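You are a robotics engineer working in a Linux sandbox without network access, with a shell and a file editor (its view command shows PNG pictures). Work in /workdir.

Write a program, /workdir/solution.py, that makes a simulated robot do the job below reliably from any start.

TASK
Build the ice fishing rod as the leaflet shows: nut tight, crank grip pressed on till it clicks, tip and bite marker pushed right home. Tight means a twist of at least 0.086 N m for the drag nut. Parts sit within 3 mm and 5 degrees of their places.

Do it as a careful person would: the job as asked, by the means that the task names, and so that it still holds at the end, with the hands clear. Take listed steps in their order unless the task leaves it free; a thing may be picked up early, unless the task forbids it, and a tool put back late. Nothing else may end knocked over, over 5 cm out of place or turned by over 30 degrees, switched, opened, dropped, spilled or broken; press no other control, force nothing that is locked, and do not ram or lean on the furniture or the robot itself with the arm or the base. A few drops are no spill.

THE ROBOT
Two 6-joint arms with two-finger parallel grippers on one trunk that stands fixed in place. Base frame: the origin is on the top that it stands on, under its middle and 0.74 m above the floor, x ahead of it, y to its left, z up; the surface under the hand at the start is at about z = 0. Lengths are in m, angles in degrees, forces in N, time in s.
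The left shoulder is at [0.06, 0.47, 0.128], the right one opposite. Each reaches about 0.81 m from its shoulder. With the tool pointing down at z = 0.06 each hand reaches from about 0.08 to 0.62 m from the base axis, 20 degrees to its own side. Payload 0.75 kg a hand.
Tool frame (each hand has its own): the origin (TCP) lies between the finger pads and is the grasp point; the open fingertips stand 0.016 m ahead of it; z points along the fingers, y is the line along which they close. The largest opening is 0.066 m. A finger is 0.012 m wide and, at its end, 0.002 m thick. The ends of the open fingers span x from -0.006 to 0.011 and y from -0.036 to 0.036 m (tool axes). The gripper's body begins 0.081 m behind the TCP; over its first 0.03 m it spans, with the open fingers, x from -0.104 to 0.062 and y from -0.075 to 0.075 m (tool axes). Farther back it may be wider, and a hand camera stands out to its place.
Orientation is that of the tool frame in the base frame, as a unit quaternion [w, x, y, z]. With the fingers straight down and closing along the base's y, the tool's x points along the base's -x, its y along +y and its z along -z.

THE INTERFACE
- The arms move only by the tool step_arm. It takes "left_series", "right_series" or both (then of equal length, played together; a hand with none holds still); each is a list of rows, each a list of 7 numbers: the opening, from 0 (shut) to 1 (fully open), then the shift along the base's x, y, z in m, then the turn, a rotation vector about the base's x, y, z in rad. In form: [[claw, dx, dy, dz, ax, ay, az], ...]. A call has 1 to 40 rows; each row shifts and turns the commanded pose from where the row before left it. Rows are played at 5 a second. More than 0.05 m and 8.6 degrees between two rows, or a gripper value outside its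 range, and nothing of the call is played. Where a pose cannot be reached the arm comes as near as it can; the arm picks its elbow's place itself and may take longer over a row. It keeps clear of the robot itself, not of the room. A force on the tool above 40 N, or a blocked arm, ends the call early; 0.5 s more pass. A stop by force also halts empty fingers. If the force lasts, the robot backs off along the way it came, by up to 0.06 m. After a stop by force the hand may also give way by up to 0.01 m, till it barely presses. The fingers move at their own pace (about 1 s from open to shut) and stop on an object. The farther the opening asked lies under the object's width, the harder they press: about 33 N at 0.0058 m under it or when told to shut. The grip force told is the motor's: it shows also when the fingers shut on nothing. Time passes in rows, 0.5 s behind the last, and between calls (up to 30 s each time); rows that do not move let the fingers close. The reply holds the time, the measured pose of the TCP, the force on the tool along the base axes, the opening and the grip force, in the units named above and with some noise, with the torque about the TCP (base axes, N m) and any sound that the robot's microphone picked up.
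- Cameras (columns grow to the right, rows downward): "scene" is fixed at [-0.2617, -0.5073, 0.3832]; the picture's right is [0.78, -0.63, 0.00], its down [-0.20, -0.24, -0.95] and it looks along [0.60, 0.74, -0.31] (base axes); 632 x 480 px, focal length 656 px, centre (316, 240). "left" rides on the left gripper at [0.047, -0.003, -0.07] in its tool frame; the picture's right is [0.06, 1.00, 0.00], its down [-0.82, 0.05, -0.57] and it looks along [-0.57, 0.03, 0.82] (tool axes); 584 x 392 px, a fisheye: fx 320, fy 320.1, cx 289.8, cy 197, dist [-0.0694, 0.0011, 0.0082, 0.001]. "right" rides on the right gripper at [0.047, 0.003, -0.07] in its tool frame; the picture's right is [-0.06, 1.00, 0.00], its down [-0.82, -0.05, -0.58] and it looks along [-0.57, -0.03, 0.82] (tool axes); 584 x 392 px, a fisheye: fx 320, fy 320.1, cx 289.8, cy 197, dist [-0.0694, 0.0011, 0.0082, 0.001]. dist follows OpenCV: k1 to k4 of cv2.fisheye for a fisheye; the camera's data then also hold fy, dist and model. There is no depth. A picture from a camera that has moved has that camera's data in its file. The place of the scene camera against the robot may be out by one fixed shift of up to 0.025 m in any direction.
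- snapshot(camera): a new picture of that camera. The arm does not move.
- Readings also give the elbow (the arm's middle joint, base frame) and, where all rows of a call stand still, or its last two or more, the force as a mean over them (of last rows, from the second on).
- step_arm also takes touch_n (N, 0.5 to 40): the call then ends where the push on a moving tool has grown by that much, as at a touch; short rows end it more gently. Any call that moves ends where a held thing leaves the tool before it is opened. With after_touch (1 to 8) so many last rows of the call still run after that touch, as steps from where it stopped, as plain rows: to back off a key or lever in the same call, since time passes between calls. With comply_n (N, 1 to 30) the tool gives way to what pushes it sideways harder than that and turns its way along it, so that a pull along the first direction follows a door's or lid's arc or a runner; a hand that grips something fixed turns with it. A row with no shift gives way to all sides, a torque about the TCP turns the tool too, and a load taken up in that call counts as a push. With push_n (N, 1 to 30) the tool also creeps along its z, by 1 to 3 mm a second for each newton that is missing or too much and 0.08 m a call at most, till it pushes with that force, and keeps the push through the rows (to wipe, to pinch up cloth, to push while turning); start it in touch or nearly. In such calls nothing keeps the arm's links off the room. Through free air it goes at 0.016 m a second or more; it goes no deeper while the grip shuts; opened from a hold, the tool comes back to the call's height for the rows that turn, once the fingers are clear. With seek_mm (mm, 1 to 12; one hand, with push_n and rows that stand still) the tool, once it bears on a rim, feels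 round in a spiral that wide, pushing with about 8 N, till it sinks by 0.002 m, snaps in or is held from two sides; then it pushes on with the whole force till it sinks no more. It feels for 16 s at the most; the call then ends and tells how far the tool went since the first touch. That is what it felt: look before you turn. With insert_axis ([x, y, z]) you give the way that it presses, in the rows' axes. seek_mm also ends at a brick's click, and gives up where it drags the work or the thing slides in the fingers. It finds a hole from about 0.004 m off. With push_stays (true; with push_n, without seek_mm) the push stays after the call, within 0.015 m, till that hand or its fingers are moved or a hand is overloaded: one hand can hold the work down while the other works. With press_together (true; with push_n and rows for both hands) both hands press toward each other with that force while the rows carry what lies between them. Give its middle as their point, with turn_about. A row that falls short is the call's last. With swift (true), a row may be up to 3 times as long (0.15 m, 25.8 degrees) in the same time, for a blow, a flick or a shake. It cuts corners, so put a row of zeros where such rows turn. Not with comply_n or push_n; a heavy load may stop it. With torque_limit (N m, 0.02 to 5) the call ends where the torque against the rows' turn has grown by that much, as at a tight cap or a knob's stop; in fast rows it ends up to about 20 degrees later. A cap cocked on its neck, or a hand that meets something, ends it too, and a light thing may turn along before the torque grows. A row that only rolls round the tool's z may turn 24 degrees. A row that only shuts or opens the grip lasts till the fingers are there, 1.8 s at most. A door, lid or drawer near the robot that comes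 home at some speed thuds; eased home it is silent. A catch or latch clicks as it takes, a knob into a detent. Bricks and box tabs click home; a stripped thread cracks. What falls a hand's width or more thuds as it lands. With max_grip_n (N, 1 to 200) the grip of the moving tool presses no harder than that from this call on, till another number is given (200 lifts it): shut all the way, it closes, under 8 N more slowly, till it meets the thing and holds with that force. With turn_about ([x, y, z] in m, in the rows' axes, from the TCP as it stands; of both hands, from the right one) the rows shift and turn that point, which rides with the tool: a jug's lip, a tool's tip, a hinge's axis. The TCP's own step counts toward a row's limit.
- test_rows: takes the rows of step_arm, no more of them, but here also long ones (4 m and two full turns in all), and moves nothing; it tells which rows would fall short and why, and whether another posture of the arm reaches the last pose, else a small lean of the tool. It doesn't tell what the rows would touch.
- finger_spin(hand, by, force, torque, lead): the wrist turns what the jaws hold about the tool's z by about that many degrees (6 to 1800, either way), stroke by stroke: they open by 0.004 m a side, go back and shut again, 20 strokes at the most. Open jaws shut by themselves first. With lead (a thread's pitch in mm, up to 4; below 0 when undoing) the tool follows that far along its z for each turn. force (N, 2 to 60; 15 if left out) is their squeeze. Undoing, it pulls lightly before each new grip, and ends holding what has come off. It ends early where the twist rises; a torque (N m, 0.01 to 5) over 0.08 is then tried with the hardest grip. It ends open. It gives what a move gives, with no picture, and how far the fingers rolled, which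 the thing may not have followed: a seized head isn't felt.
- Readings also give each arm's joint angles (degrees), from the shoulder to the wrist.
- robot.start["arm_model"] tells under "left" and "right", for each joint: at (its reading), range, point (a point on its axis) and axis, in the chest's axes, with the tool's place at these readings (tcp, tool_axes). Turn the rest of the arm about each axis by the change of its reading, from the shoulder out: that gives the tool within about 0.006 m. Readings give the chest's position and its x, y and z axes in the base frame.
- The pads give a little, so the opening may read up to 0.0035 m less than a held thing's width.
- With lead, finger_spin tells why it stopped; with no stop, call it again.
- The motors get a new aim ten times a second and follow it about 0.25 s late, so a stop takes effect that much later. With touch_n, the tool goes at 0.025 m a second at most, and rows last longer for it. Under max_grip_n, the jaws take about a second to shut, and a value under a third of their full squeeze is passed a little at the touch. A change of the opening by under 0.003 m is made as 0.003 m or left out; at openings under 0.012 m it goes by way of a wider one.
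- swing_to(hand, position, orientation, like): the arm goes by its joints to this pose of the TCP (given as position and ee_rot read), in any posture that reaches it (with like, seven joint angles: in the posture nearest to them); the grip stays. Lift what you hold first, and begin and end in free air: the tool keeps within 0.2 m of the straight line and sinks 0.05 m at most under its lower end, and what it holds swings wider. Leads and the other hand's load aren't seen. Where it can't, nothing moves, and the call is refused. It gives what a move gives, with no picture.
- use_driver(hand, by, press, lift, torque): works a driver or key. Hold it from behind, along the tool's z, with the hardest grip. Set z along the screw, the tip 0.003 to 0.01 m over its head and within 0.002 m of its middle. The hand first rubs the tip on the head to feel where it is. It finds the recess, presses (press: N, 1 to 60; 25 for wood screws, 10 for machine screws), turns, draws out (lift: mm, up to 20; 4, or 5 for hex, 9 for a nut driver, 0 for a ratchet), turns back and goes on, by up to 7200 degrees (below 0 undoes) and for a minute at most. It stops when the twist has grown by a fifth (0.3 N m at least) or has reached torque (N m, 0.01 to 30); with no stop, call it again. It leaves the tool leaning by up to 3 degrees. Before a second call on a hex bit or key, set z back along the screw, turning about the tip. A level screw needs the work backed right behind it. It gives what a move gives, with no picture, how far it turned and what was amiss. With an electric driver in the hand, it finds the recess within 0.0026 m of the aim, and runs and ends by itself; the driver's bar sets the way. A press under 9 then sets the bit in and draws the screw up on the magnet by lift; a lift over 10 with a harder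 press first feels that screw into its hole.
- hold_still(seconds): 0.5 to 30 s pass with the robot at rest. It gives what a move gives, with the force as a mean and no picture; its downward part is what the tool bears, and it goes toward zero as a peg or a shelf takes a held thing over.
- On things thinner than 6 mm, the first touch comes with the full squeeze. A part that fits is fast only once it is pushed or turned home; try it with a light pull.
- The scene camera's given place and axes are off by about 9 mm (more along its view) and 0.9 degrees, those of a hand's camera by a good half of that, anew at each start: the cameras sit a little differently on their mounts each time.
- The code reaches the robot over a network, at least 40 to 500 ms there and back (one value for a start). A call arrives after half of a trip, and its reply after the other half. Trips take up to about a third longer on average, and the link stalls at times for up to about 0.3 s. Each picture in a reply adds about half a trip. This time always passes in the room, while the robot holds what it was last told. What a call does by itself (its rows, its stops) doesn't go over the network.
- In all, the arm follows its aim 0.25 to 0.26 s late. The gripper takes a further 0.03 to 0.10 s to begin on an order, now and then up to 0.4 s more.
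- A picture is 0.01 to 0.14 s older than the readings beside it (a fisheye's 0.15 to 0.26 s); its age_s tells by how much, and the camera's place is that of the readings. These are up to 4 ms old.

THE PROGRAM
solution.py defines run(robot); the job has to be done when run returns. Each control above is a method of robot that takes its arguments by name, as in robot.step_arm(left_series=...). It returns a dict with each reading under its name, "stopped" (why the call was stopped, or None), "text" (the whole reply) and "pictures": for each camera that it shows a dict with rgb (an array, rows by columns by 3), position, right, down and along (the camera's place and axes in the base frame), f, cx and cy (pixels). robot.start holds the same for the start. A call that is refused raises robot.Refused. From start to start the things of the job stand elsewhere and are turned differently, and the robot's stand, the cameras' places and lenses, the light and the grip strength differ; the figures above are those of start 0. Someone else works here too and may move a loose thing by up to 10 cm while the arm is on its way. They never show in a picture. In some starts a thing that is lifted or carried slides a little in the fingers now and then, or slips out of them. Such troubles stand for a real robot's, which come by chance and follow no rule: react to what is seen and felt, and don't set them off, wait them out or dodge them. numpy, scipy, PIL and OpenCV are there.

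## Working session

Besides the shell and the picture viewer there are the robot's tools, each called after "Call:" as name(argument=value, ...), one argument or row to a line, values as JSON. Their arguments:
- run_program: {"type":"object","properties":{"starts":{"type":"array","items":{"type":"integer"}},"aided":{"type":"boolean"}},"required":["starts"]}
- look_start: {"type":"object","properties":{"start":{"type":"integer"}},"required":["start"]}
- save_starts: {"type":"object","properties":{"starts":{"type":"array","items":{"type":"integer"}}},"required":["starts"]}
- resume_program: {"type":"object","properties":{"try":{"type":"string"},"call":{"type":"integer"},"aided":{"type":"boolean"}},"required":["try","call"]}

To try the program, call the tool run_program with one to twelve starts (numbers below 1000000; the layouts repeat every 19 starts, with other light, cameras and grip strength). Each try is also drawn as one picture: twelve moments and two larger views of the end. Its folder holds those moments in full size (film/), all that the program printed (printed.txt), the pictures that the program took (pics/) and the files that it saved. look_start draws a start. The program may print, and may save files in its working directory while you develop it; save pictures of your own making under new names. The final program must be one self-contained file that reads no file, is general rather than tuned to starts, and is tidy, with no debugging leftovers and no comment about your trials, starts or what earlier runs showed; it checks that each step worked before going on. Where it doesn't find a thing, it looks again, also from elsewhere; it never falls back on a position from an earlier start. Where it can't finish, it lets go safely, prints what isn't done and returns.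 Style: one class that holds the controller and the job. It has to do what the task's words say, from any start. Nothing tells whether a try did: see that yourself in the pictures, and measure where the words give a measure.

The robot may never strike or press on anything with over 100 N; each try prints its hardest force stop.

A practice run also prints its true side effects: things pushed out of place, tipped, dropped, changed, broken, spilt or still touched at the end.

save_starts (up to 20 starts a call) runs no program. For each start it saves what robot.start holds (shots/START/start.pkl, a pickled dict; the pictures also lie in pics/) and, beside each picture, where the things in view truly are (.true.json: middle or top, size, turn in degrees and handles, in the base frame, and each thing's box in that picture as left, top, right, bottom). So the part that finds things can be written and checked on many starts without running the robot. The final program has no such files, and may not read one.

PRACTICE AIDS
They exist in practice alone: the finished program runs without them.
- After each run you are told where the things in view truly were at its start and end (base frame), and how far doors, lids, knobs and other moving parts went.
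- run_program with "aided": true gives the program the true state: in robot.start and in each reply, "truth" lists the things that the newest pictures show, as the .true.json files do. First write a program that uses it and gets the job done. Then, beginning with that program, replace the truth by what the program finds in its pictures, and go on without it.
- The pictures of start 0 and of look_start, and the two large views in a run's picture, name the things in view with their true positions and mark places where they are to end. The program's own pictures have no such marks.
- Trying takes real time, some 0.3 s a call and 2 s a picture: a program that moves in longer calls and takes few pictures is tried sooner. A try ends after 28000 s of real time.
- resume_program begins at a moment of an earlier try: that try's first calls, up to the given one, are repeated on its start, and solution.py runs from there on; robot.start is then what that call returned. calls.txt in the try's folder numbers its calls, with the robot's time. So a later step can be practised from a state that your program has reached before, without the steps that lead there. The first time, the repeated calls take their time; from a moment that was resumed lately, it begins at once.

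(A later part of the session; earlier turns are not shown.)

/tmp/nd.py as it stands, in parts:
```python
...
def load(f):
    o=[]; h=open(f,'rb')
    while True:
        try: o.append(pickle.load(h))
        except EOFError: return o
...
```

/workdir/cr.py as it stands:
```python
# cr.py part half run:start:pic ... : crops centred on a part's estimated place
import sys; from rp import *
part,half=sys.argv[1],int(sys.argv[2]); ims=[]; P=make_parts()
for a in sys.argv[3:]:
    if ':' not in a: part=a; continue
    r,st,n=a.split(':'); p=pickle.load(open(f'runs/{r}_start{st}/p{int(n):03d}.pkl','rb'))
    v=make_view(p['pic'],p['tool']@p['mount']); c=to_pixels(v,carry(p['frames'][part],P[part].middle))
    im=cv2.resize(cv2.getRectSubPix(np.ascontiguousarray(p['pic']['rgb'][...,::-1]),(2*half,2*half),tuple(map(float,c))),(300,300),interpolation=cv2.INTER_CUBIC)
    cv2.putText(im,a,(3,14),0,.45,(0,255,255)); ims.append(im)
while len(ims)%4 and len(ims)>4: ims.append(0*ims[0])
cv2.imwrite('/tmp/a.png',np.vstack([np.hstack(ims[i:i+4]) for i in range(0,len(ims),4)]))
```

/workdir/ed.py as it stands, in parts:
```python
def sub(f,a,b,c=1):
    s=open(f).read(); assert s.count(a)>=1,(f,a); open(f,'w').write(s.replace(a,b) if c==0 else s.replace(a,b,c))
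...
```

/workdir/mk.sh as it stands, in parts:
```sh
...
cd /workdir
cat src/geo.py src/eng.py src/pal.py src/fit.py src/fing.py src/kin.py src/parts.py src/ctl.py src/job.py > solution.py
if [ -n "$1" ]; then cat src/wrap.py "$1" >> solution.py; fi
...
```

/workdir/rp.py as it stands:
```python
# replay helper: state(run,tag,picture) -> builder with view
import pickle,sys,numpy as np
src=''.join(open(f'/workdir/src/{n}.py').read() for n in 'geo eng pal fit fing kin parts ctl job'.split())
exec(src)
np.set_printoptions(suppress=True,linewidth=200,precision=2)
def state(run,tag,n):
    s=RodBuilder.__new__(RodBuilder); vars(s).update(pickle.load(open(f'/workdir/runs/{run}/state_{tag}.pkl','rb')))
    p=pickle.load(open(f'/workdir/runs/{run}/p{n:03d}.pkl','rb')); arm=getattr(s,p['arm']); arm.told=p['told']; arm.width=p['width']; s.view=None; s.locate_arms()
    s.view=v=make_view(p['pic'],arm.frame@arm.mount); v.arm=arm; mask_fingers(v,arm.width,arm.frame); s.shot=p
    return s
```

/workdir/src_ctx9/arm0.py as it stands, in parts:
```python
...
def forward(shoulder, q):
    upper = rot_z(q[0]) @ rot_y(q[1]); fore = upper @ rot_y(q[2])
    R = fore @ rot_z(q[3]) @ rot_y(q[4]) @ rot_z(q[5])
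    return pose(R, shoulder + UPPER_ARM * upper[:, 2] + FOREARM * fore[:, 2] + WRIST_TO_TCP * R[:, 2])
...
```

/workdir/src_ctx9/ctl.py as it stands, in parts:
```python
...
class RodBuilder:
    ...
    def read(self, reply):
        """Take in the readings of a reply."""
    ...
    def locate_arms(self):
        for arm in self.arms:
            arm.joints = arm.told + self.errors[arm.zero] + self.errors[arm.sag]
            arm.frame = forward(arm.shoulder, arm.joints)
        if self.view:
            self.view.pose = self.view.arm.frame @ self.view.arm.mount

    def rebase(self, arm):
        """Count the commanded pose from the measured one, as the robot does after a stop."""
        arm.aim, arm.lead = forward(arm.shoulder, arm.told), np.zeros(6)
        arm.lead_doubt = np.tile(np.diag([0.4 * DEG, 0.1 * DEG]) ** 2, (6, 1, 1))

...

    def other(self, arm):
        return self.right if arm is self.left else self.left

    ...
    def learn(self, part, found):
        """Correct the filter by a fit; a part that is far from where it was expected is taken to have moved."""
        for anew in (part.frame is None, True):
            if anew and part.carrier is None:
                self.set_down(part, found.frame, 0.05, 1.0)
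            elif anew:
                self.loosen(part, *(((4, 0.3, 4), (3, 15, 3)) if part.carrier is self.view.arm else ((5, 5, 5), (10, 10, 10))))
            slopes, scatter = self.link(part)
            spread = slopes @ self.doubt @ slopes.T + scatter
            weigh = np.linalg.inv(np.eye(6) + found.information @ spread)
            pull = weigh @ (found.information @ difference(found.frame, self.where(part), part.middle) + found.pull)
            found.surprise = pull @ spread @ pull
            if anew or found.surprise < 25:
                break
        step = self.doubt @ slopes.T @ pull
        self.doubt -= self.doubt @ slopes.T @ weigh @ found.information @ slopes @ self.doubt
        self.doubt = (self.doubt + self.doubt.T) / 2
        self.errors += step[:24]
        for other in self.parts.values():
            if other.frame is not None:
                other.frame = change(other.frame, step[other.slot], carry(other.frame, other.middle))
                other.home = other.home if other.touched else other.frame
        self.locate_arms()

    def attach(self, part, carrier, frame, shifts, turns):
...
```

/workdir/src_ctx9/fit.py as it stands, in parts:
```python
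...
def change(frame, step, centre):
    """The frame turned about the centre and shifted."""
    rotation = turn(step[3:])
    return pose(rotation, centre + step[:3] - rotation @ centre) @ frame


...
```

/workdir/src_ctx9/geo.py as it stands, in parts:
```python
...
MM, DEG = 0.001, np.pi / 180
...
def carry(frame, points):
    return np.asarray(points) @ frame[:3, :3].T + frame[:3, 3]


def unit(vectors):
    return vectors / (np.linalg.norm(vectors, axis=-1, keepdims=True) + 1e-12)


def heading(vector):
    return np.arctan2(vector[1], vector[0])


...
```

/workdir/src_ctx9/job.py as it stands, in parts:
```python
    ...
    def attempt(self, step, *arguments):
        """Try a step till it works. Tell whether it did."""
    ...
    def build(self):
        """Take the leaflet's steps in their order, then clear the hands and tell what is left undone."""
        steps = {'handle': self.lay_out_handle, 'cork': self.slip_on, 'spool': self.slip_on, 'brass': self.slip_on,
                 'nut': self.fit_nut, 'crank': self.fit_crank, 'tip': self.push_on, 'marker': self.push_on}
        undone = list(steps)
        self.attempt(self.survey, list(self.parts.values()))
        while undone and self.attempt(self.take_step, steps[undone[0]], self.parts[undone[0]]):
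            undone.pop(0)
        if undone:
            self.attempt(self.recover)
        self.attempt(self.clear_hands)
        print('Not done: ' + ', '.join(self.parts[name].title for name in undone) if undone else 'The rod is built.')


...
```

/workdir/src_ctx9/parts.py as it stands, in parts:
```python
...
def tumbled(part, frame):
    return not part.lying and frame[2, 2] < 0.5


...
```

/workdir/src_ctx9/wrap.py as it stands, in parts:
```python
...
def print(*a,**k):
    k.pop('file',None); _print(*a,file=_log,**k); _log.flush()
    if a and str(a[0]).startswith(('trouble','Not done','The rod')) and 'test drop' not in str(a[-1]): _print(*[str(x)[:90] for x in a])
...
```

```bash
cd /workdir && python - <<'E'
import pickle,glob,numpy as np
for n in range(100,140):
    s=pickle.load(open(f'shots/{n}/start.pkl','rb')); print(n,n%19,s['left_joint angles'][3],s['right_joint angles'][3],np.round(s['left_position'],2),np.round(s['right_position'],2),round(np.linalg.norm(np.subtract(s['left_position'],s['right_position'])),2))
E
grep -B12 -A25 "trouble" runs/048_start57/log.txt | cut -c1-170;  grep -B16 -A10 "trouble" runs/048_start59/log.txt | cut -c1-150
```

```text
100 5 89.6 99.2 [0.38 0.47 0.27] [ 0.4  -0.47  0.2 ] 0.94
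101 6 77.9 22.9 [0.29 0.3  0.35] [0.29 0.   0.21] 0.33
102 7 38.5 70.4 [0.35 0.05 0.21] [ 0.31 -0.18  0.29] 0.25
103 8 89.3 99.3 [0.32 0.36 0.31] [ 0.4  -0.47  0.2 ] 0.84
104 9 86.4 32.7 [0.38 0.35 0.26] [ 0.35 -0.04  0.22] 0.4
105 10 48.4 90.8 [0.35 0.07 0.22] [ 0.33 -0.26  0.24] 0.33
106 11 74.4 40.2 [0.31 0.17 0.26] [ 0.35 -0.05  0.22] 0.23
107 12 80.9 20.1 [0.31 0.28 0.31] [ 0.35 -0.03  0.22] 0.33
108 13 33.8 96.2 [0.29 0.01 0.22] [ 0.32 -0.31  0.25] 0.32
109 14 77.5 42.0 [0.29 0.2  0.29] [ 0.35 -0.06  0.22] 0.27
110 15 83.9 53.0 [0.41 0.37 0.25] [ 0.29 -0.04  0.22] 0.43
111 16 77.5 51.2 [0.37 0.19 0.22] [ 0.35 -0.07  0.22] 0.27
112 17 50.3 88.1 [0.35 0.07 0.22] [ 0.34 -0.25  0.24] 0.32
113 18 86.7 45.9 [0.39 0.28 0.22] [ 0.35 -0.06  0.21] 0.34
114 0 91.9 42.8 [0.4  0.37 0.22] [ 0.35 -0.06  0.22] 0.43
115 1 91.1 37.8 [0.32 0.27 0.26] [ 0.35 -0.05  0.22] 0.32
116 2 97.5 99.1 [0.31 0.36 0.28] [ 0.4  -0.47  0.2 ] 0.84
117 3 66.7 85.1 [0.33 0.13 0.24] [ 0.36 -0.22  0.22] 0.35
118 4 85.6 99.2 [0.35 0.32 0.28] [ 0.4  -0.47  0.2 ] 0.79
119 5 80.2 99.2 [0.29 0.3  0.33] [ 0.4  -0.47  0.2 ] 0.79
120 6 84.1 99.3 [0.34 0.49 0.33] [ 0.4  -0.47  0.2 ] 0.97
121 7 49.3 77.5 [0.35 0.07 0.22] [ 0.31 -0.18  0.26] 0.26
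122 8 86.5 19.2 [0.34 0.45 0.32] [0.29 0.01 0.22] 0.46
123 9 88.7 48.7 [0.32 0.27 0.26] [ 0.35 -0.07  0.22] 0.34
124 10 48.5 81.9 [0.35 0.07 0.22] [ 0.29 -0.21  0.28] 0.29
125 11 81.4 44.0 [0.29 0.2  0.27] [ 0.35 -0.06  0.22] 0.27
126 12 75.9 39.8 [0.27 0.23 0.33] [ 0.29 -0.02  0.22] 0.27
127 13 36.4 83.6 [0.29 0.01 0.22] [ 0.39 -0.33  0.26] 0.36
128 14 78.8 60.2 [0.29 0.2  0.28] [ 0.34 -0.1   0.22] 0.31
129 15 73.8 42.4 [0.28 0.22 0.32] [ 0.29 -0.02  0.22] 0.26
130 16 67.2 64.2 [0.32 0.14 0.26] [ 0.34 -0.11  0.22] 0.25
131 17 48.0 79.0 [0.35 0.07 0.22] [ 0.28 -0.21  0.3 ] 0.3
132 18 93.9 51.3 [0.31 0.29 0.26] [ 0.29 -0.04  0.21] 0.33
133 0 81.3 46.8 [0.33 0.25 0.28] [ 0.35 -0.06  0.22] 0.32
134 1 80.1 44.5 [0.34 0.24 0.27] [ 0.29 -0.05  0.25] 0.3
135 2 95.3 99.1 [0.27 0.42 0.32] [ 0.4  -0.47  0.2 ] 0.9
136 3 64.5 76.8 [0.33 0.13 0.25] [ 0.32 -0.15  0.22] 0.28
137 4 79.7 30.3 [0.31 0.33 0.34] [ 0.29 -0.02  0.24] 0.36
138 5 88.1 99.2 [0.27 0.32 0.33] [ 0.4  -0.47  0.2 ] 0.81
139 6 90.7 99.3 [0.29 0.42 0.33] [ 0.4  -0.47  0.2 ] 0.91
  [46] p11 track cork ok 0.79/1.00 s0 err [ 1.5 -5.5  0.1]
    before grip cork [ 3.6  0.1 12. ]
  [49] jaws left 0 -> 30.5 force 32.7
  [52] p12 track cork ok 0.71/0.83 s2 err [ 1.3 -5.1  1.2] in hand [ 3.6 -0.1 11. ] axis [ -0.7   0.1 -57.3]
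  [56] p13 track cork ok 0.86/0.82 s1 err [-2.2 -4.3  0.3] in hand [ 3.7 -0.1 10.7] axis [ -0.6   0.5 -57.3]
  [56] p13 track handle ok 0.98/0.39 s0 err [-2.  -3.6  0. ] yaw 0.1
  [66] p14 track cork ok 0.85/0.83 s1 err [-1.5 -4.5 -1.1] in hand [ 3.8 -0.1 10.6] axis [ -0.3   0.7 -57.3]
  [66] p14 track handle ok 0.93/0.40 s0 err [-2.  -3.7  0. ] yaw 0.1
   feed cork washer left 12.2 at [  0.7   1.3 -16.2] [5.2, -8.5, 13.3]
   feed cork washer left 22.6 at [ 1.  -0.6 -5.9] [2.7, -12.3, 14.0]
   feed cork washer left 22.5 at [ 0.9 -0.5 -6. ] [-6.5, 17.9, 3.9]
   feed cork washer left 22.5 at [ 1.8  0.4 -6. ] [6.4, -20.0, 0.4]
trouble: the cork washer is not seen in the hand
== checkpoint r96 call 96 t 105.0 zero L [ 0.3  0.2 -0.8 -2.   0.4  0.8] R [0. 0. 0. 0. 0. 0.]
  [99] jaws left 21 -> 21.5 force 0.1
  [104] p16 track handle ok 0.95/0.69 s2 err [-3.2 -2.9  0. ] yaw -0.6
  [108] p17 track handle ok 0.95/0.63 s0 err [-3.  -2.8  0. ] yaw -0.6
  [108] p17 track cork ok 0.93/1.00 s0 err [-2.4 -2.8 -0.2] on handle [0.2 0.7 7.8] axis [-0.   0.1 57.3] TRUE z [0.008, 0.011] tilt 0
  [112] p18 track handle ok 0.96/0.65 s0 err [-3.  -2.9  0. ] yaw -0.6
  [112] p18 track cork ok 0.96/1.00 s0 err [-2.3 -2.8 -0.1] on handle [0.1 0.7 7.9] axis [-0.1  0.2 57.3] TRUE z [0.008, 0.011] tilt 0
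    TRUE cork ([0.232, -0.001, 0.01], [0.008, 0.011], 'yaw', 35.0, 'tilt', 0)
== checkpoint cork call 112 t 123.3 zero L [ 0.3  0.2 -0.8 -2.   0.5  0.7] R [0. 0. 0. 0. 0. 0.]
  [116] p19 track spool ok 0.95/1.00 s1 err [-2.  -4.4 -0. ]
  [119] p20 track spool ok 0.96/1.00 s1 err [-0.3 -4.4 -0. ]
  [123] p21 track spool ok 0.94/1.00 s0 err [ 0.1 -4.2 -0. ]
    before grip spool [ 3.6 -0.5 15.2]
  [126] jaws right 0 -> 56.0 force 32.7
  [129] p22 track spool ok 0.89/0.88 s0 err [ 0.4 -4.6  0.4] in hand [ 3.3 -0.  15.2] axis [ -0.4   0.3 -57.3]
  [132] p23 track spool ok 0.82/0.87 s0 err [ 1.1 -3.8  2.8] in hand [ 3.2 -0.1 15.2] axis [ -0.3   0.2 -57.3]
  [132] p23 track handle ok 0.89/0.71 s1 err [-1.3 -3.1  0.1] yaw -1.1
  [138] p24 track spool ok 0.82/0.87 s0 err [-0.  -3.   0.5] in hand [ 3.2 -0.1 15.2] axis [ -0.3   0.1 -57.3]
  [138] p24 track handle ok 0.89/0.69 s0 err [-1.  -2.9  0.1] yaw -1.1
   feed spool left -0.2 at [  0.8   0.1 -29.2] [-7.9, -14.9, -0.2]
  [155] jaws right 62 -> 62.0 force 0.0
  [158] p25 track handle ok 0.85/0.75 s0 err [ 0.  -2.2  0.1] yaw -1.0
  [158] p25 track spool ok 0.91/1.00 s1 err [-0.3 -2.5 -0.1] on handle [ 0.3  0.4 10.9] axis [ 0.7  0.6 57.3] TRUE z [0.011, 0.036] tilt 0
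    TRUE spool ([0.232, -0.002, 0.023], [0.011, 0.036], 'yaw', -142.0, 'tilt', 0)
== checkpoint spool call 158 t 166.7 zero L [ 0.5  0.2 -0.8 -1.9  0.5  0.7] R [ 0.9  0.2  0.3 -3.1 -0.2 -0.9]
    TRUE nut ([0.213, -0.032, 0.034], [0.027, 0.041], 'yaw', 15.0, 'tilt', 0)
== checkpoint nut call 393 t 496.7 zero L [ 0.3 -0.1 -0.2  0.1  1.  -0.1] R [-0.6 -0.1  0.3  0.4  1.2  1.7]
  [398] p50 track handle ok 0.73/0.80 s1 err [-1.6  1.3 -0.1] yaw 0.6
  [398] p50 track spool ok 0.98/1.00 s1 err [-1.3  1.1 -0.2] on handle [-0.3  0.  10.9] axis [-0.   0.6 57.3] TRUE z [0.011, 0.036] tilt 0
  [402] p51 track crank ok 0.89/1.00 s0 err [-1.4  4.2  1.9]
  [405] p52 track crank ok 0.81/1.00 s0 err [-1.4  3.9  2.1]
  [408] p53 track crank ok 0.78/1.00 s0 err [-1.1  4.   1.7]
  [411] p54 track crank ok 0.61/1.00 s0 err [-0.5  3.8  0.9]
    before grip crank [ 3.1  0.4 13. ]
  [413] jaws left 0 -> 11.5 force 33.3
  [416] p55 track crank ok 0.60/0.57 s0 err [-0.5  3.4  1.1] in hand [ 3.2  0.1 12.4] axis [-56.9  -0.3   6.6]
  [420] jaws left 20 -> 19.5 force 0.0
  [423] p56 track crank ok 0.77/1.00 s5 err [ 2.1 -3.7 -5.8]
  [427] p57 track crank ok 0.85/1.00 s22 err [-1.  -0.5 -9.5]
  [431] p58 track crank FAIL 0.51/1.00 s0 err [-1.  -0.5 -9.5]
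  [434] p59 track crank ok 0.85/1.00 s3 err [ -1.5   0.3 -11.2]
trouble: no grasp for the crank grip is within reach
== checkpoint r434 call 434 t 564.8 zero L [ 0.1  0.2 -0.4  0.1  1.  -0.1] R [-0.8 -0.3  0.7  0.3  1.5  2. ]
  [441] p60 track handle ok 0.82/1.00 s1 err [ 0.4 -2.1 -0. ] yaw 0.1
  [445] p61 track spool ok 0.94/0.91 s2 err [ 0.6 -1.7 -0. ] on handle [-0.3 -0.1 11. ] axis [-0.3  1.5 57.3] TRUE z [0.011, 0.036] tilt 0
  [449] p62 track spool ok 0.93/0.91 s1 err [ 0.1 -1.8 -0.1] on handle [-0.3 -0.1 11. ] axis [-0.1  1.6 57.3] TRUE z [0.011, 0.036] tilt 0
  [453] p63 track handle ok 0.64/0.79 s1 err [-0.5 -1.8 -0. ] yaw -0.2
  [453] p63 track spool ok 0.98/1.00 s0 err [ 0.  -1.8 -0.2] on handle [-0.3 -0.1 10.9] axis [-0.1  1.7 57.3] TRUE z [0.011, 0.036] tilt 0
  [456] p64 track crank ok 0.86/1.00 s8 err [-0.9 -0.2 -9.4]
  [459] p65 track crank ok 0.85/1.00 s0 err [-1.2 -0.6 -6.3]
  [463] p66 track crank ok 0.62/1.00 s0 err [-0.5 -1.1 -5. ]
    before grip crank [ 3.2 -0.5 14.8]
```

```bash
cd /workdir && python - <<'E'
import sys; sys.path.insert(0,'/workdir')
from rp import *
f=open('/workdir/runs/048_start57/moves.pkl','rb')
sh=np.array([.06,.47,.128])
while True:
    m=pickle.load(f)
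    if m['n']>100: break
    if m['n']>66: print(m['n'],m['arm'],forward(sh,m['told'])[:3,3]/MM,m['rows'],m['w'][:3],m['lead']/DEG)
for n in range(55,67):
    p=pickle.load(open(f'/workdir/runs/048_start59/p{n:03d}.pkl','rb')); t=p['truth'].get('crank grip'); print(n,p['arm'],t and (t['centre'],t['tilt'],t['yaw']),carry(p['frames']['crank'],(0,0,.0125))/MM,p['frames']['crank'][:3,2],heading(p['frames']['crank'][:3,2])/DEG)
E
python cr.py crank 60 048:59:{55,56,57,58,59,64,65,66}
```

```text
67 left [231.1   0.2  54.6] 1 [  6.6 -19.   -1.5] [-0.2  -1.51  0.65  0.18 -0.5   0.44]
68 left [231.    0.4  53.7] 1 [  7.2 -20.8  -1.6] [-0.21 -1.47  0.44  0.19 -0.23  0.45]
69 left [231.3   0.3  54.4] 1 [  6.3 -19.6   0. ] [-0.25 -1.4   0.35  0.22 -0.12  0.4 ]
70 left [231.3   0.3  54.4] 1 [  7.6 -20.3  -1.3] [-0.24 -1.41  0.34  0.22 -0.12  0.4 ]
71 left [231.3   0.3  54.4] 1 [  5.6 -19.8  -2.4] [-0.25 -1.4   0.34  0.22 -0.12  0.4 ]
72 left [231.3   0.3  54.4] 1 [  6.5 -19.8  -1.7] [-0.25 -1.38  0.33  0.22 -0.12  0.4 ]
73 left [230.7   1.3  54.5] 1 [  7.  -21.1  -0.6] [-0.21 -1.23  0.13  0.19 -0.21  0.45]
74 left [230.8  -0.2  52.2] 1 [-1.8  6.7  2.6] [-0.16  1.4  -0.81  0.14  0.32  0.29]
75 left [229.3   0.9  46.4] 1 [ 2.7 -4.8  4.1] [-0.04  1.42 -0.05  0.1   0.2   0.43]
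76 left [229.6   0.5  42.3] 1 [-5.5 13.4  1.4] [ 0.19  1.43 -0.77  0.04 -0.11  0.46]
77 left [229.5   1.8  38.7] 1 [ 1.2 -5.1  4.6] [ 0.1   1.69 -0.1   0.15 -0.04  0.33]
78 left [229.9   1.2  36.1] 1 [-4.8 17.3  0.1] [-0.21  1.56 -0.67  0.38 -0.42  0.26]
79 left [231.1   0.2  35.1] 1 [-5.5 17.3  1.5] [-0.2   1.57 -0.47  0.06 -0.52  0.17]
80 left [231.4  -0.7  35.1] 1 [ 5.3 -8.5 11.3] [-0.18  1.63  0.71 -0.38 -0.43  0.2 ]
81 left [231.4  -0.7  35.1] 1 [ 5.2 -8.5 13.3] [-0.18  1.63  0.72 -0.42 -0.43  0.36]
82 left [232.1   0.7  32.5] 8 [1.4 5.5 6.6] [-0.27  1.65  0.16 -0.43  0.12  0.23]
83 left [230.9  -3.2  44.9] 8 [  7.  -16.9   4.2] [-0.01 -0.17  0.71 -0.39 -0.29  0.67]
84 left [229.6  -1.   45.3] 1 [-5.3 16.4  1.4] [ 0.18  1.67 -0.27 -0.06  0.1   0.49]
85 left [229.6  -0.9  45.3] 1 [  2.7 -12.3  14. ] [ 0.17  1.67  0.65  0.41 -0.42  0.17]
86 left [229.4  -1.   45.1] 8 [-0.4 -1.5 11. ] [ 0.07  1.71  0.52 -0.1  -0.24  0.15]
87 left [229.6  -1.2  45.2] 8 [  6.7 -20.7  -2.5] [ 0.06 -1.51  0.6  -0.1  -0.34  0.29]
88 left [229.6  -0.6  45.1] 1 [  3.1 -11.3  15.2] [ 0.24  1.91  0.21 -0.26  0.07  0.2 ]
89 left [229.7  -0.8  45.2] 1 [-6.5 17.9  3.9] [ 0.19  1.75 -0.46 -0.12  0.29  0.24]
90 left [229.8  -1.1  45.2] 8 [-4.9 16.5  3.4] [-0.16  1.33 -0.05 -0.14 -0.16  0.2 ]
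91 left [229.4  -3.1  45.3] 8 [  7.2 -20.6  -1. ] [-0.07 -1.87  1.23 -0.07 -0.72  0.25]
92 left [230.4  -2.3  45.2] 1 [  3.9 -14.7  -2.1] [ 0.29 -1.49  1.01 -0.01 -0.41  0.58]
93 left [230.5  -1.7  45.2] 1 [  6.4 -20.    0.4] [ 0.19 -1.29  0.7  -0.23 -0.15  0.26]
94 left [230.   -0.5  56.6] 3 [-0.2  1.1 -8.7] [ 0.1  -1.55 -0.88  0.01  0.46  0.04]
98 right [247.9 518.  246.8] 1 [8.7 3.  6.8] [ 0.31 -0.66  0.13 -0.04  0.3  -0.12]
99 left [230.6  -1.   58.9] 1 [-1.9  2.9 -7.8] [-0.01 -1.57 -0.4   0.18 -0.04  0.11]
100 left [230.5  -0.3  95.6] 4 [-0.7  1.9 -8.3] [ 0.01 -1.74 -0.61  0.15  0.16  0.31]
55 left ([0.309, 0.488, 0.035], 88, 166.0) [308.54 491.84  36.43] [-0.29 -0.93  0.23] -107.28161707429766
56 left ([0.128, -0.077, 0.006], 88, -145.0) [129.63 -78.93  10.5 ] [ 0.51 -0.86  0.  ] -59.63397813406231
57 right ([0.128, -0.077, 0.006], 88, -145.0) [130.1  -80.73   0.22] [ 0.48 -0.87 -0.08] -60.995061058112164
58 right ([0.128, -0.077, 0.006], 88, -145.0) [127.01 -77.51  -3.54] [ 0.49 -0.85 -0.17] -60.12710433741438
59 right ([0.128, -0.077, 0.006], 88, -145.0) [127.01 -77.51  -3.54] [ 0.49 -0.85 -0.17] -60.12710433741438
60 right ([0.128, -0.077, 0.006], 88, -145.0) [126.49 -76.65  -5.16] [ 0.49 -0.85 -0.18] -60.07353599418086
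61 right ([0.128, -0.077, 0.006], 88, -145.0) [126.28 -76.5   -5.21] [ 0.49 -0.85 -0.18] -60.1826588260287
62 right ([0.128, -0.077, 0.006], 88, -145.0) [126.19 -76.43  -5.25] [ 0.49 -0.85 -0.18] -60.33705797485875
63 right ([0.128, -0.077, 0.006], 88, -145.0) [126.07 -76.39  -5.18] [ 0.49 -0.85 -0.18] -60.365158326674106
64 right ([0.128, -0.077, 0.006], 88, -145.0) [126.02 -76.38  -5.14] [ 0.49 -0.85 -0.18] -60.33757808899222
65 right ([0.128, -0.077, 0.006], 88, -145.0) [127.08 -77.21  -3.41] [ 0.48 -0.85 -0.2 ] -60.55358700268663
66 right ([0.128, -0.077, 0.006], 88, -145.0) [126.8  -77.65  -0.3 ] [ 0.48 -0.86 -0.19] -60.614173891018154
```

View /tmp/a.png

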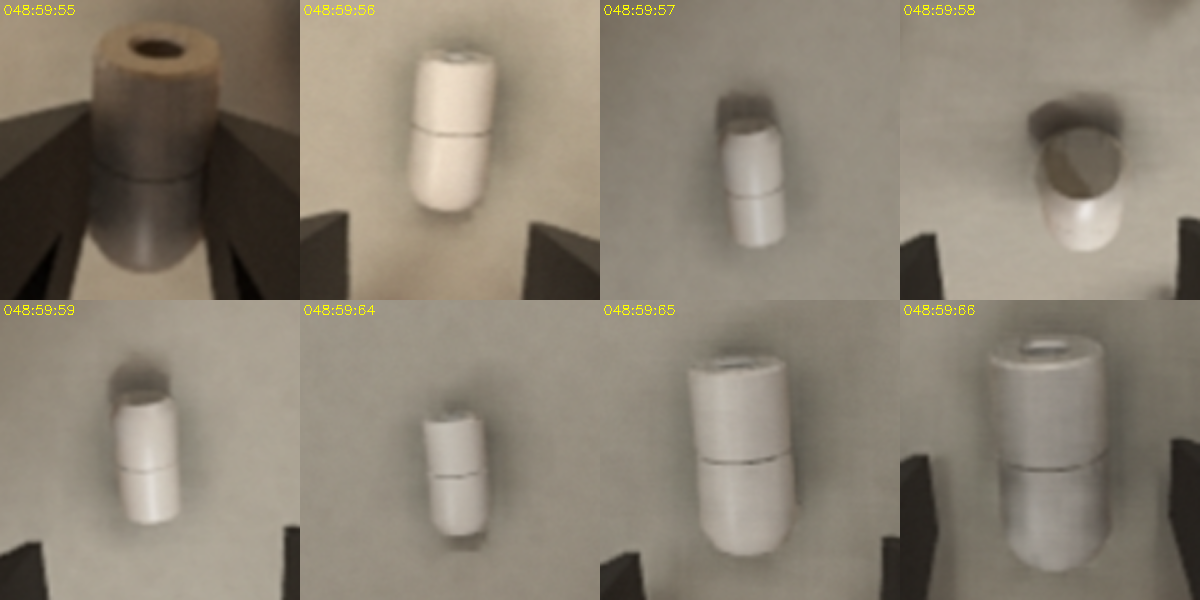

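```bash
cd /workdir && python - <<'E'
from ed import *
sub('src/ctl.py','''    def other(self, arm):
''','''    def bend_elbows(self):
        """Draw a stretched arm back by its joints, as rows might bend its elbow the wrong way."""
        for arm in self.arms:
            angles, position = (np.array(self.reply[arm.name + key]) for key in ('_joint angles', '_position'))
            if angles[3] < 28:
                position += 0.05 * unit(arm.shoulder - position) * (1, 1, 0)
                self.read(self.robot.swing_to(hand=arm.name, position=position.tolist(),
                                              orientation=self.reply[arm.name + '_ee_rot'],
                                              like=(angles + (0, -20, 0, 40, 0, -20, 0)).tolist()))
                self.rebase(arm)

    def other(self, arm):
''')
sub('src/job.py','''        self.attempt(self.survey, list''','''        self.attempt(self.bend_elbows)
        self.attempt(self.survey, list''')
sub('src/ctl.py','''        step = self.doubt @ slopes.T @ pull
        self.doubt -= self.doubt @ slopes.T @ weigh @ found.information @ slopes @ self.doubt
        self.doubt = (self.doubt + self.doubt.T) / 2
        self.errors += step[:24]
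        for other in self.parts.values():
            if other.frame is not None:
                other.frame = change(other.frame, step[other.slot], carry(other.frame, other.middle))
                other.home = other.home if other.touched else other.frame
        self.locate_arms()
''','''        self.correct(self.doubt @ slopes.T @ pull)
        self.doubt -= self.doubt @ slopes.T @ weigh @ found.information @ slopes @ self.doubt
        self.doubt = (self.doubt + self.doubt.T) / 2
        sunk, height = part.levels.min() - 0.5 * MM - carry(part.frame, part.middle)[2], part.slot[2]
        if part.carrier is None and sunk > 0 and not tumbled(part, part.frame):
            self.correct(sunk * self.doubt[height] / self.doubt[height, height])

    def correct(self, step):
        self.errors += step[:24]
        for part in self.parts.values():
            if part.frame is not None:
                part.frame = change(part.frame, step[part.slot], carry(part.frame, part.middle))
                part.home = part.home if part.touched else part.frame
        self.locate_arms()
''')
E
./mk.sh exp/all.py; cat src/fit.py src/pal.py
```

```text
1995 solution.py


# ---------------------------------------------------------------- seeing

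def tones(rgb):
    """Log brightness, and log red and blue against green."""
    logs = np.log(np.maximum(rgb, 0) + 0.06)
    return np.stack([logs.mean(-1), logs[..., 0] - logs[..., 1], logs[..., 2] - logs[..., 1]], -1)


def unlike(colour, tone):
    """How far tones lie from a colour of the palette, in its spreads; in shade colours are warmer and vary more."""
    usual, spread = PALETTE[colour]
    light = (tone[..., :1] - usual[0]) * (colour != 'black')
    return np.linalg.norm((tone - usual - light * SHADING) / spread / (1 - np.minimum(light, 0) * (0, 0.7, 0.7)), axis=-1)


def borders_on(colour, own, beyond):
    """How well two tones pass for that colour and for something else next to it, from 0 to 1."""
    near = unlike(colour, own)
    if colour == 'brass':  # glare washes its colour out
        near = np.where(own[..., 0] > np.maximum(beyond[..., 0] + 0.2, 0), np.minimum(near, 2), near)
    if colour == 'white':
        stands_out = np.clip(0.7 + (own - beyond)[..., 0] / 0.15, 0.6, 1)
    else:
        stands_out = np.clip(0.15 + (unlike(colour, beyond) - near) / 0.8, 0.05, 1)
    return np.exp(-0.5 * np.maximum(near - 2, 0) ** 2) * stands_out


def make_view(picture, frame):
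    """A picture with its camera, its colours balanced on the table top."""
    rgb = cv2.GaussianBlur(picture['rgb'].astype(np.float32) / 255, (0, 0), 0.6)
    some = rgb[::3, ::3].reshape(-1, 3)
    light, red, blue = tones(some).T
    plain = (light > np.percentile(light, 95) - 0.55) & (red < 0.22) & (red > -0.1) & (blue > -0.3)
    white = np.median(some[plain] if plain.sum() > 100 else some, axis=0)
    view = Record(rgb=rgb / white, pose=frame, dist=picture['dist'], centre=np.array([picture['cx'], picture['cy']]),
                  focal=np.array([picture['f'], picture['fy']]), maps={})
    rows, columns = np.indices(rgb.shape[:2])
    inside = np.hypot(columns - view.centre[0], rows - view.centre[1]) < 0.95 * view.focal[0]
    view.free = np.pad(inside[3:-3, 3:-3], 3).astype(np.float32)
    view.depth = 9 * view.free
    return view


def clearness(marks, inner, outer, step):
    """How much like their colour borders the marks look, from the colours on either side and the step between."""
    fits, known = np.ones(inner.shape[:2]), np.isin(marks.inside, [*PALETTE, 'end'])
    sides = tones(inner), tones(outer)
    for colour in PALETTE:
        for rows, (own, beyond) in ((marks.inside == colour, sides), ((marks.outside == colour) & ~known, sides[::-1])):
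            if rows.any():
                fits[rows] = borders_on(colour, own[rows], beyond[rows])
    slope = np.linalg.norm(step @ CONTRAST, axis=-1) / np.sqrt((inner + outer).mean(-1) / 2 + 0.15)
    return fits * slope ** 2 / (slope ** 2 + FAINT ** 2), slope


def find_borders(view, marks, reach):
    """Look along each mark's normal for its colour border: how far out it lies, and how clear it is."""
    steps = np.arange(-reach - 3, reach + 3.01, 0.5)
    line = marks.pixels[:, None] + steps[:, None] * marks.normals[:, None]
    aside = (marks.normals[:, ::-1] * (1, -1))[:, None]
    colours = sum(sample(view.rgb, line + k * aside) for k in (-1, 0, 1)) / 3
    clear, slope = clearness(marks, (colours[:, :-12] + colours[:, 2:-10]) / 2, (colours[:, 10:-2] + colours[:, 12:]) / 2,
                             colours[:, 7:-5] - colours[:, 5:-7])
    peak = np.zeros(slope.shape, bool)
    peak[:, 1:-1] = (slope[:, 1:-1] >= slope[:, :-2]) & (slope[:, 1:-1] > slope[:, 2:])
    clear *= peak
    best = np.argmax(clear * np.sqrt(slope) / (1 + 0.5 * (steps[6:-6] / reach) ** 2), 1).clip(1, slope.shape[1] - 2)
    rows = np.arange(len(best))
    before, at, after = (slope[rows, best + k] for k in (-1, 0, 1))
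    between = np.clip((before - after) / (2 * (before - 2 * at + after) - 1e-9), -1, 1)
    return steps[6:-6][best] + 0.5 * between, clear[rows, best]


def pixel_slopes(view, marks, frame, centre):
    """How far each mark moves along its normal with a shift of the part and a turn about the centre."""
    points = carry(frame, marks.points)
    moved = np.stack([to_pixels(view, points + 1e-6 * e) for e in np.eye(3)], 1) - to_pixels(view, points)[:, None]
    slopes = np.sum(moved * marks.normals[:, None], -1) / 1e-6
    return np.c_[slopes, np.cross(points - centre, slopes)]


def change(frame, step, centre):
    """The frame turned about the centre and shifted."""
    rotation = turn(step[3:])
    return pose(rotation, centre + step[:3] - rotation @ centre) @ frame


def difference(frame, other, middle):
    """The shift of the part's middle and the turn that lead from the other frame to this one."""
    return np.r_[carry(frame, middle) - carry(other, middle), turn_vector(frame[:3, :3] @ other[:3, :3].T)]


def fit(view, part, frame, prior, firmness, others=(), reaches=(8, 5, 3, 2, 2)):
    """Move a part's frame till its outline lies on the picture's borders, held by a prior of that information."""
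    for reach in reaches:
        marks = outline(view, part.solids, frame, others)
        if len(marks.points) < 12:
            return Record(frame=frame, score=0.0)
        gaps, clear = find_borders(view, marks, reach)
        centre = carry(frame, part.middle)
        slopes = pixel_slopes(view, marks, frame, centre)
        drift, step = difference(frame, prior, part.middle), np.zeros(6)
        for width in np.geomspace(reach, max(0.25 * reach, 0.7), 5):
            weights = clear / (1 + ((gaps - slopes @ step) / width) ** 2) ** 2 / (0.6 + 0.35 * reach) ** 2
            information = slopes.T @ (weights[:, None] * slopes)
            step = np.linalg.solve(information + firmness, slopes.T @ (weights * gaps) - firmness @ drift)
        frame = change(frame, step, centre)
    support = clear * np.exp(-0.5 * (gaps - slopes @ step) ** 2)
    seen = len(gaps) / len(marks.wanted)
    return Record(frame=frame, score=support.mean() * min(seen / 0.25, 1), seen=seen, information=information,
                  pull=firmness @ (drift + step), marks=marks, support=support)


def firm(shift, tilt, spin, axis=UP, rise=None):
    """The information of a prior from its spreads: across and along an axis, against and about it."""
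    along = np.outer(axis, axis)
    information = np.zeros((6, 6))
    information[:3, :3] = (np.eye(3) - along) / shift ** 2 + along / (rise or shift) ** 2
    information[3:, 3:] = (np.eye(3) - along) / tilt ** 2 + along / spin ** 2
    return information
CONTRAST = np.array([[0.33, 1.0, 0.0], [0.34, -1.0, -1.0], [0.33, 0.0, 1.0]])
FAINT = 0.015
SHADING = np.array([0.0, -0.18, 0.16])
PALETTE = {  # usual tone and its spread
    'green': ((-0.85, -0.44, -0.21), (0.55, 0.14, 0.08)),
    'red': ((-0.7, 0.92, 0.0), (0.6, 0.24, 0.09)),
    'black': ((-1.45, 0.1, 0.02), (0.36, 0.15, 0.11)),
    'cork': ((-0.4, 0.2, -0.29), (0.45, 0.045, 0.06)),
    'brass': ((-0.9, 0.29, -0.88), (0.55, 0.075, 0.15)),
    'yellow': ((-0.3, 0.1, -0.8), (0.5, 0.065, 0.18)),
    'orange': ((-0.65, 0.66, -0.78), (0.5, 0.1, 0.18)),
    'white': ((-0.1, 0.04, -0.02), (0.65, 0.06, 0.06)),
}
```

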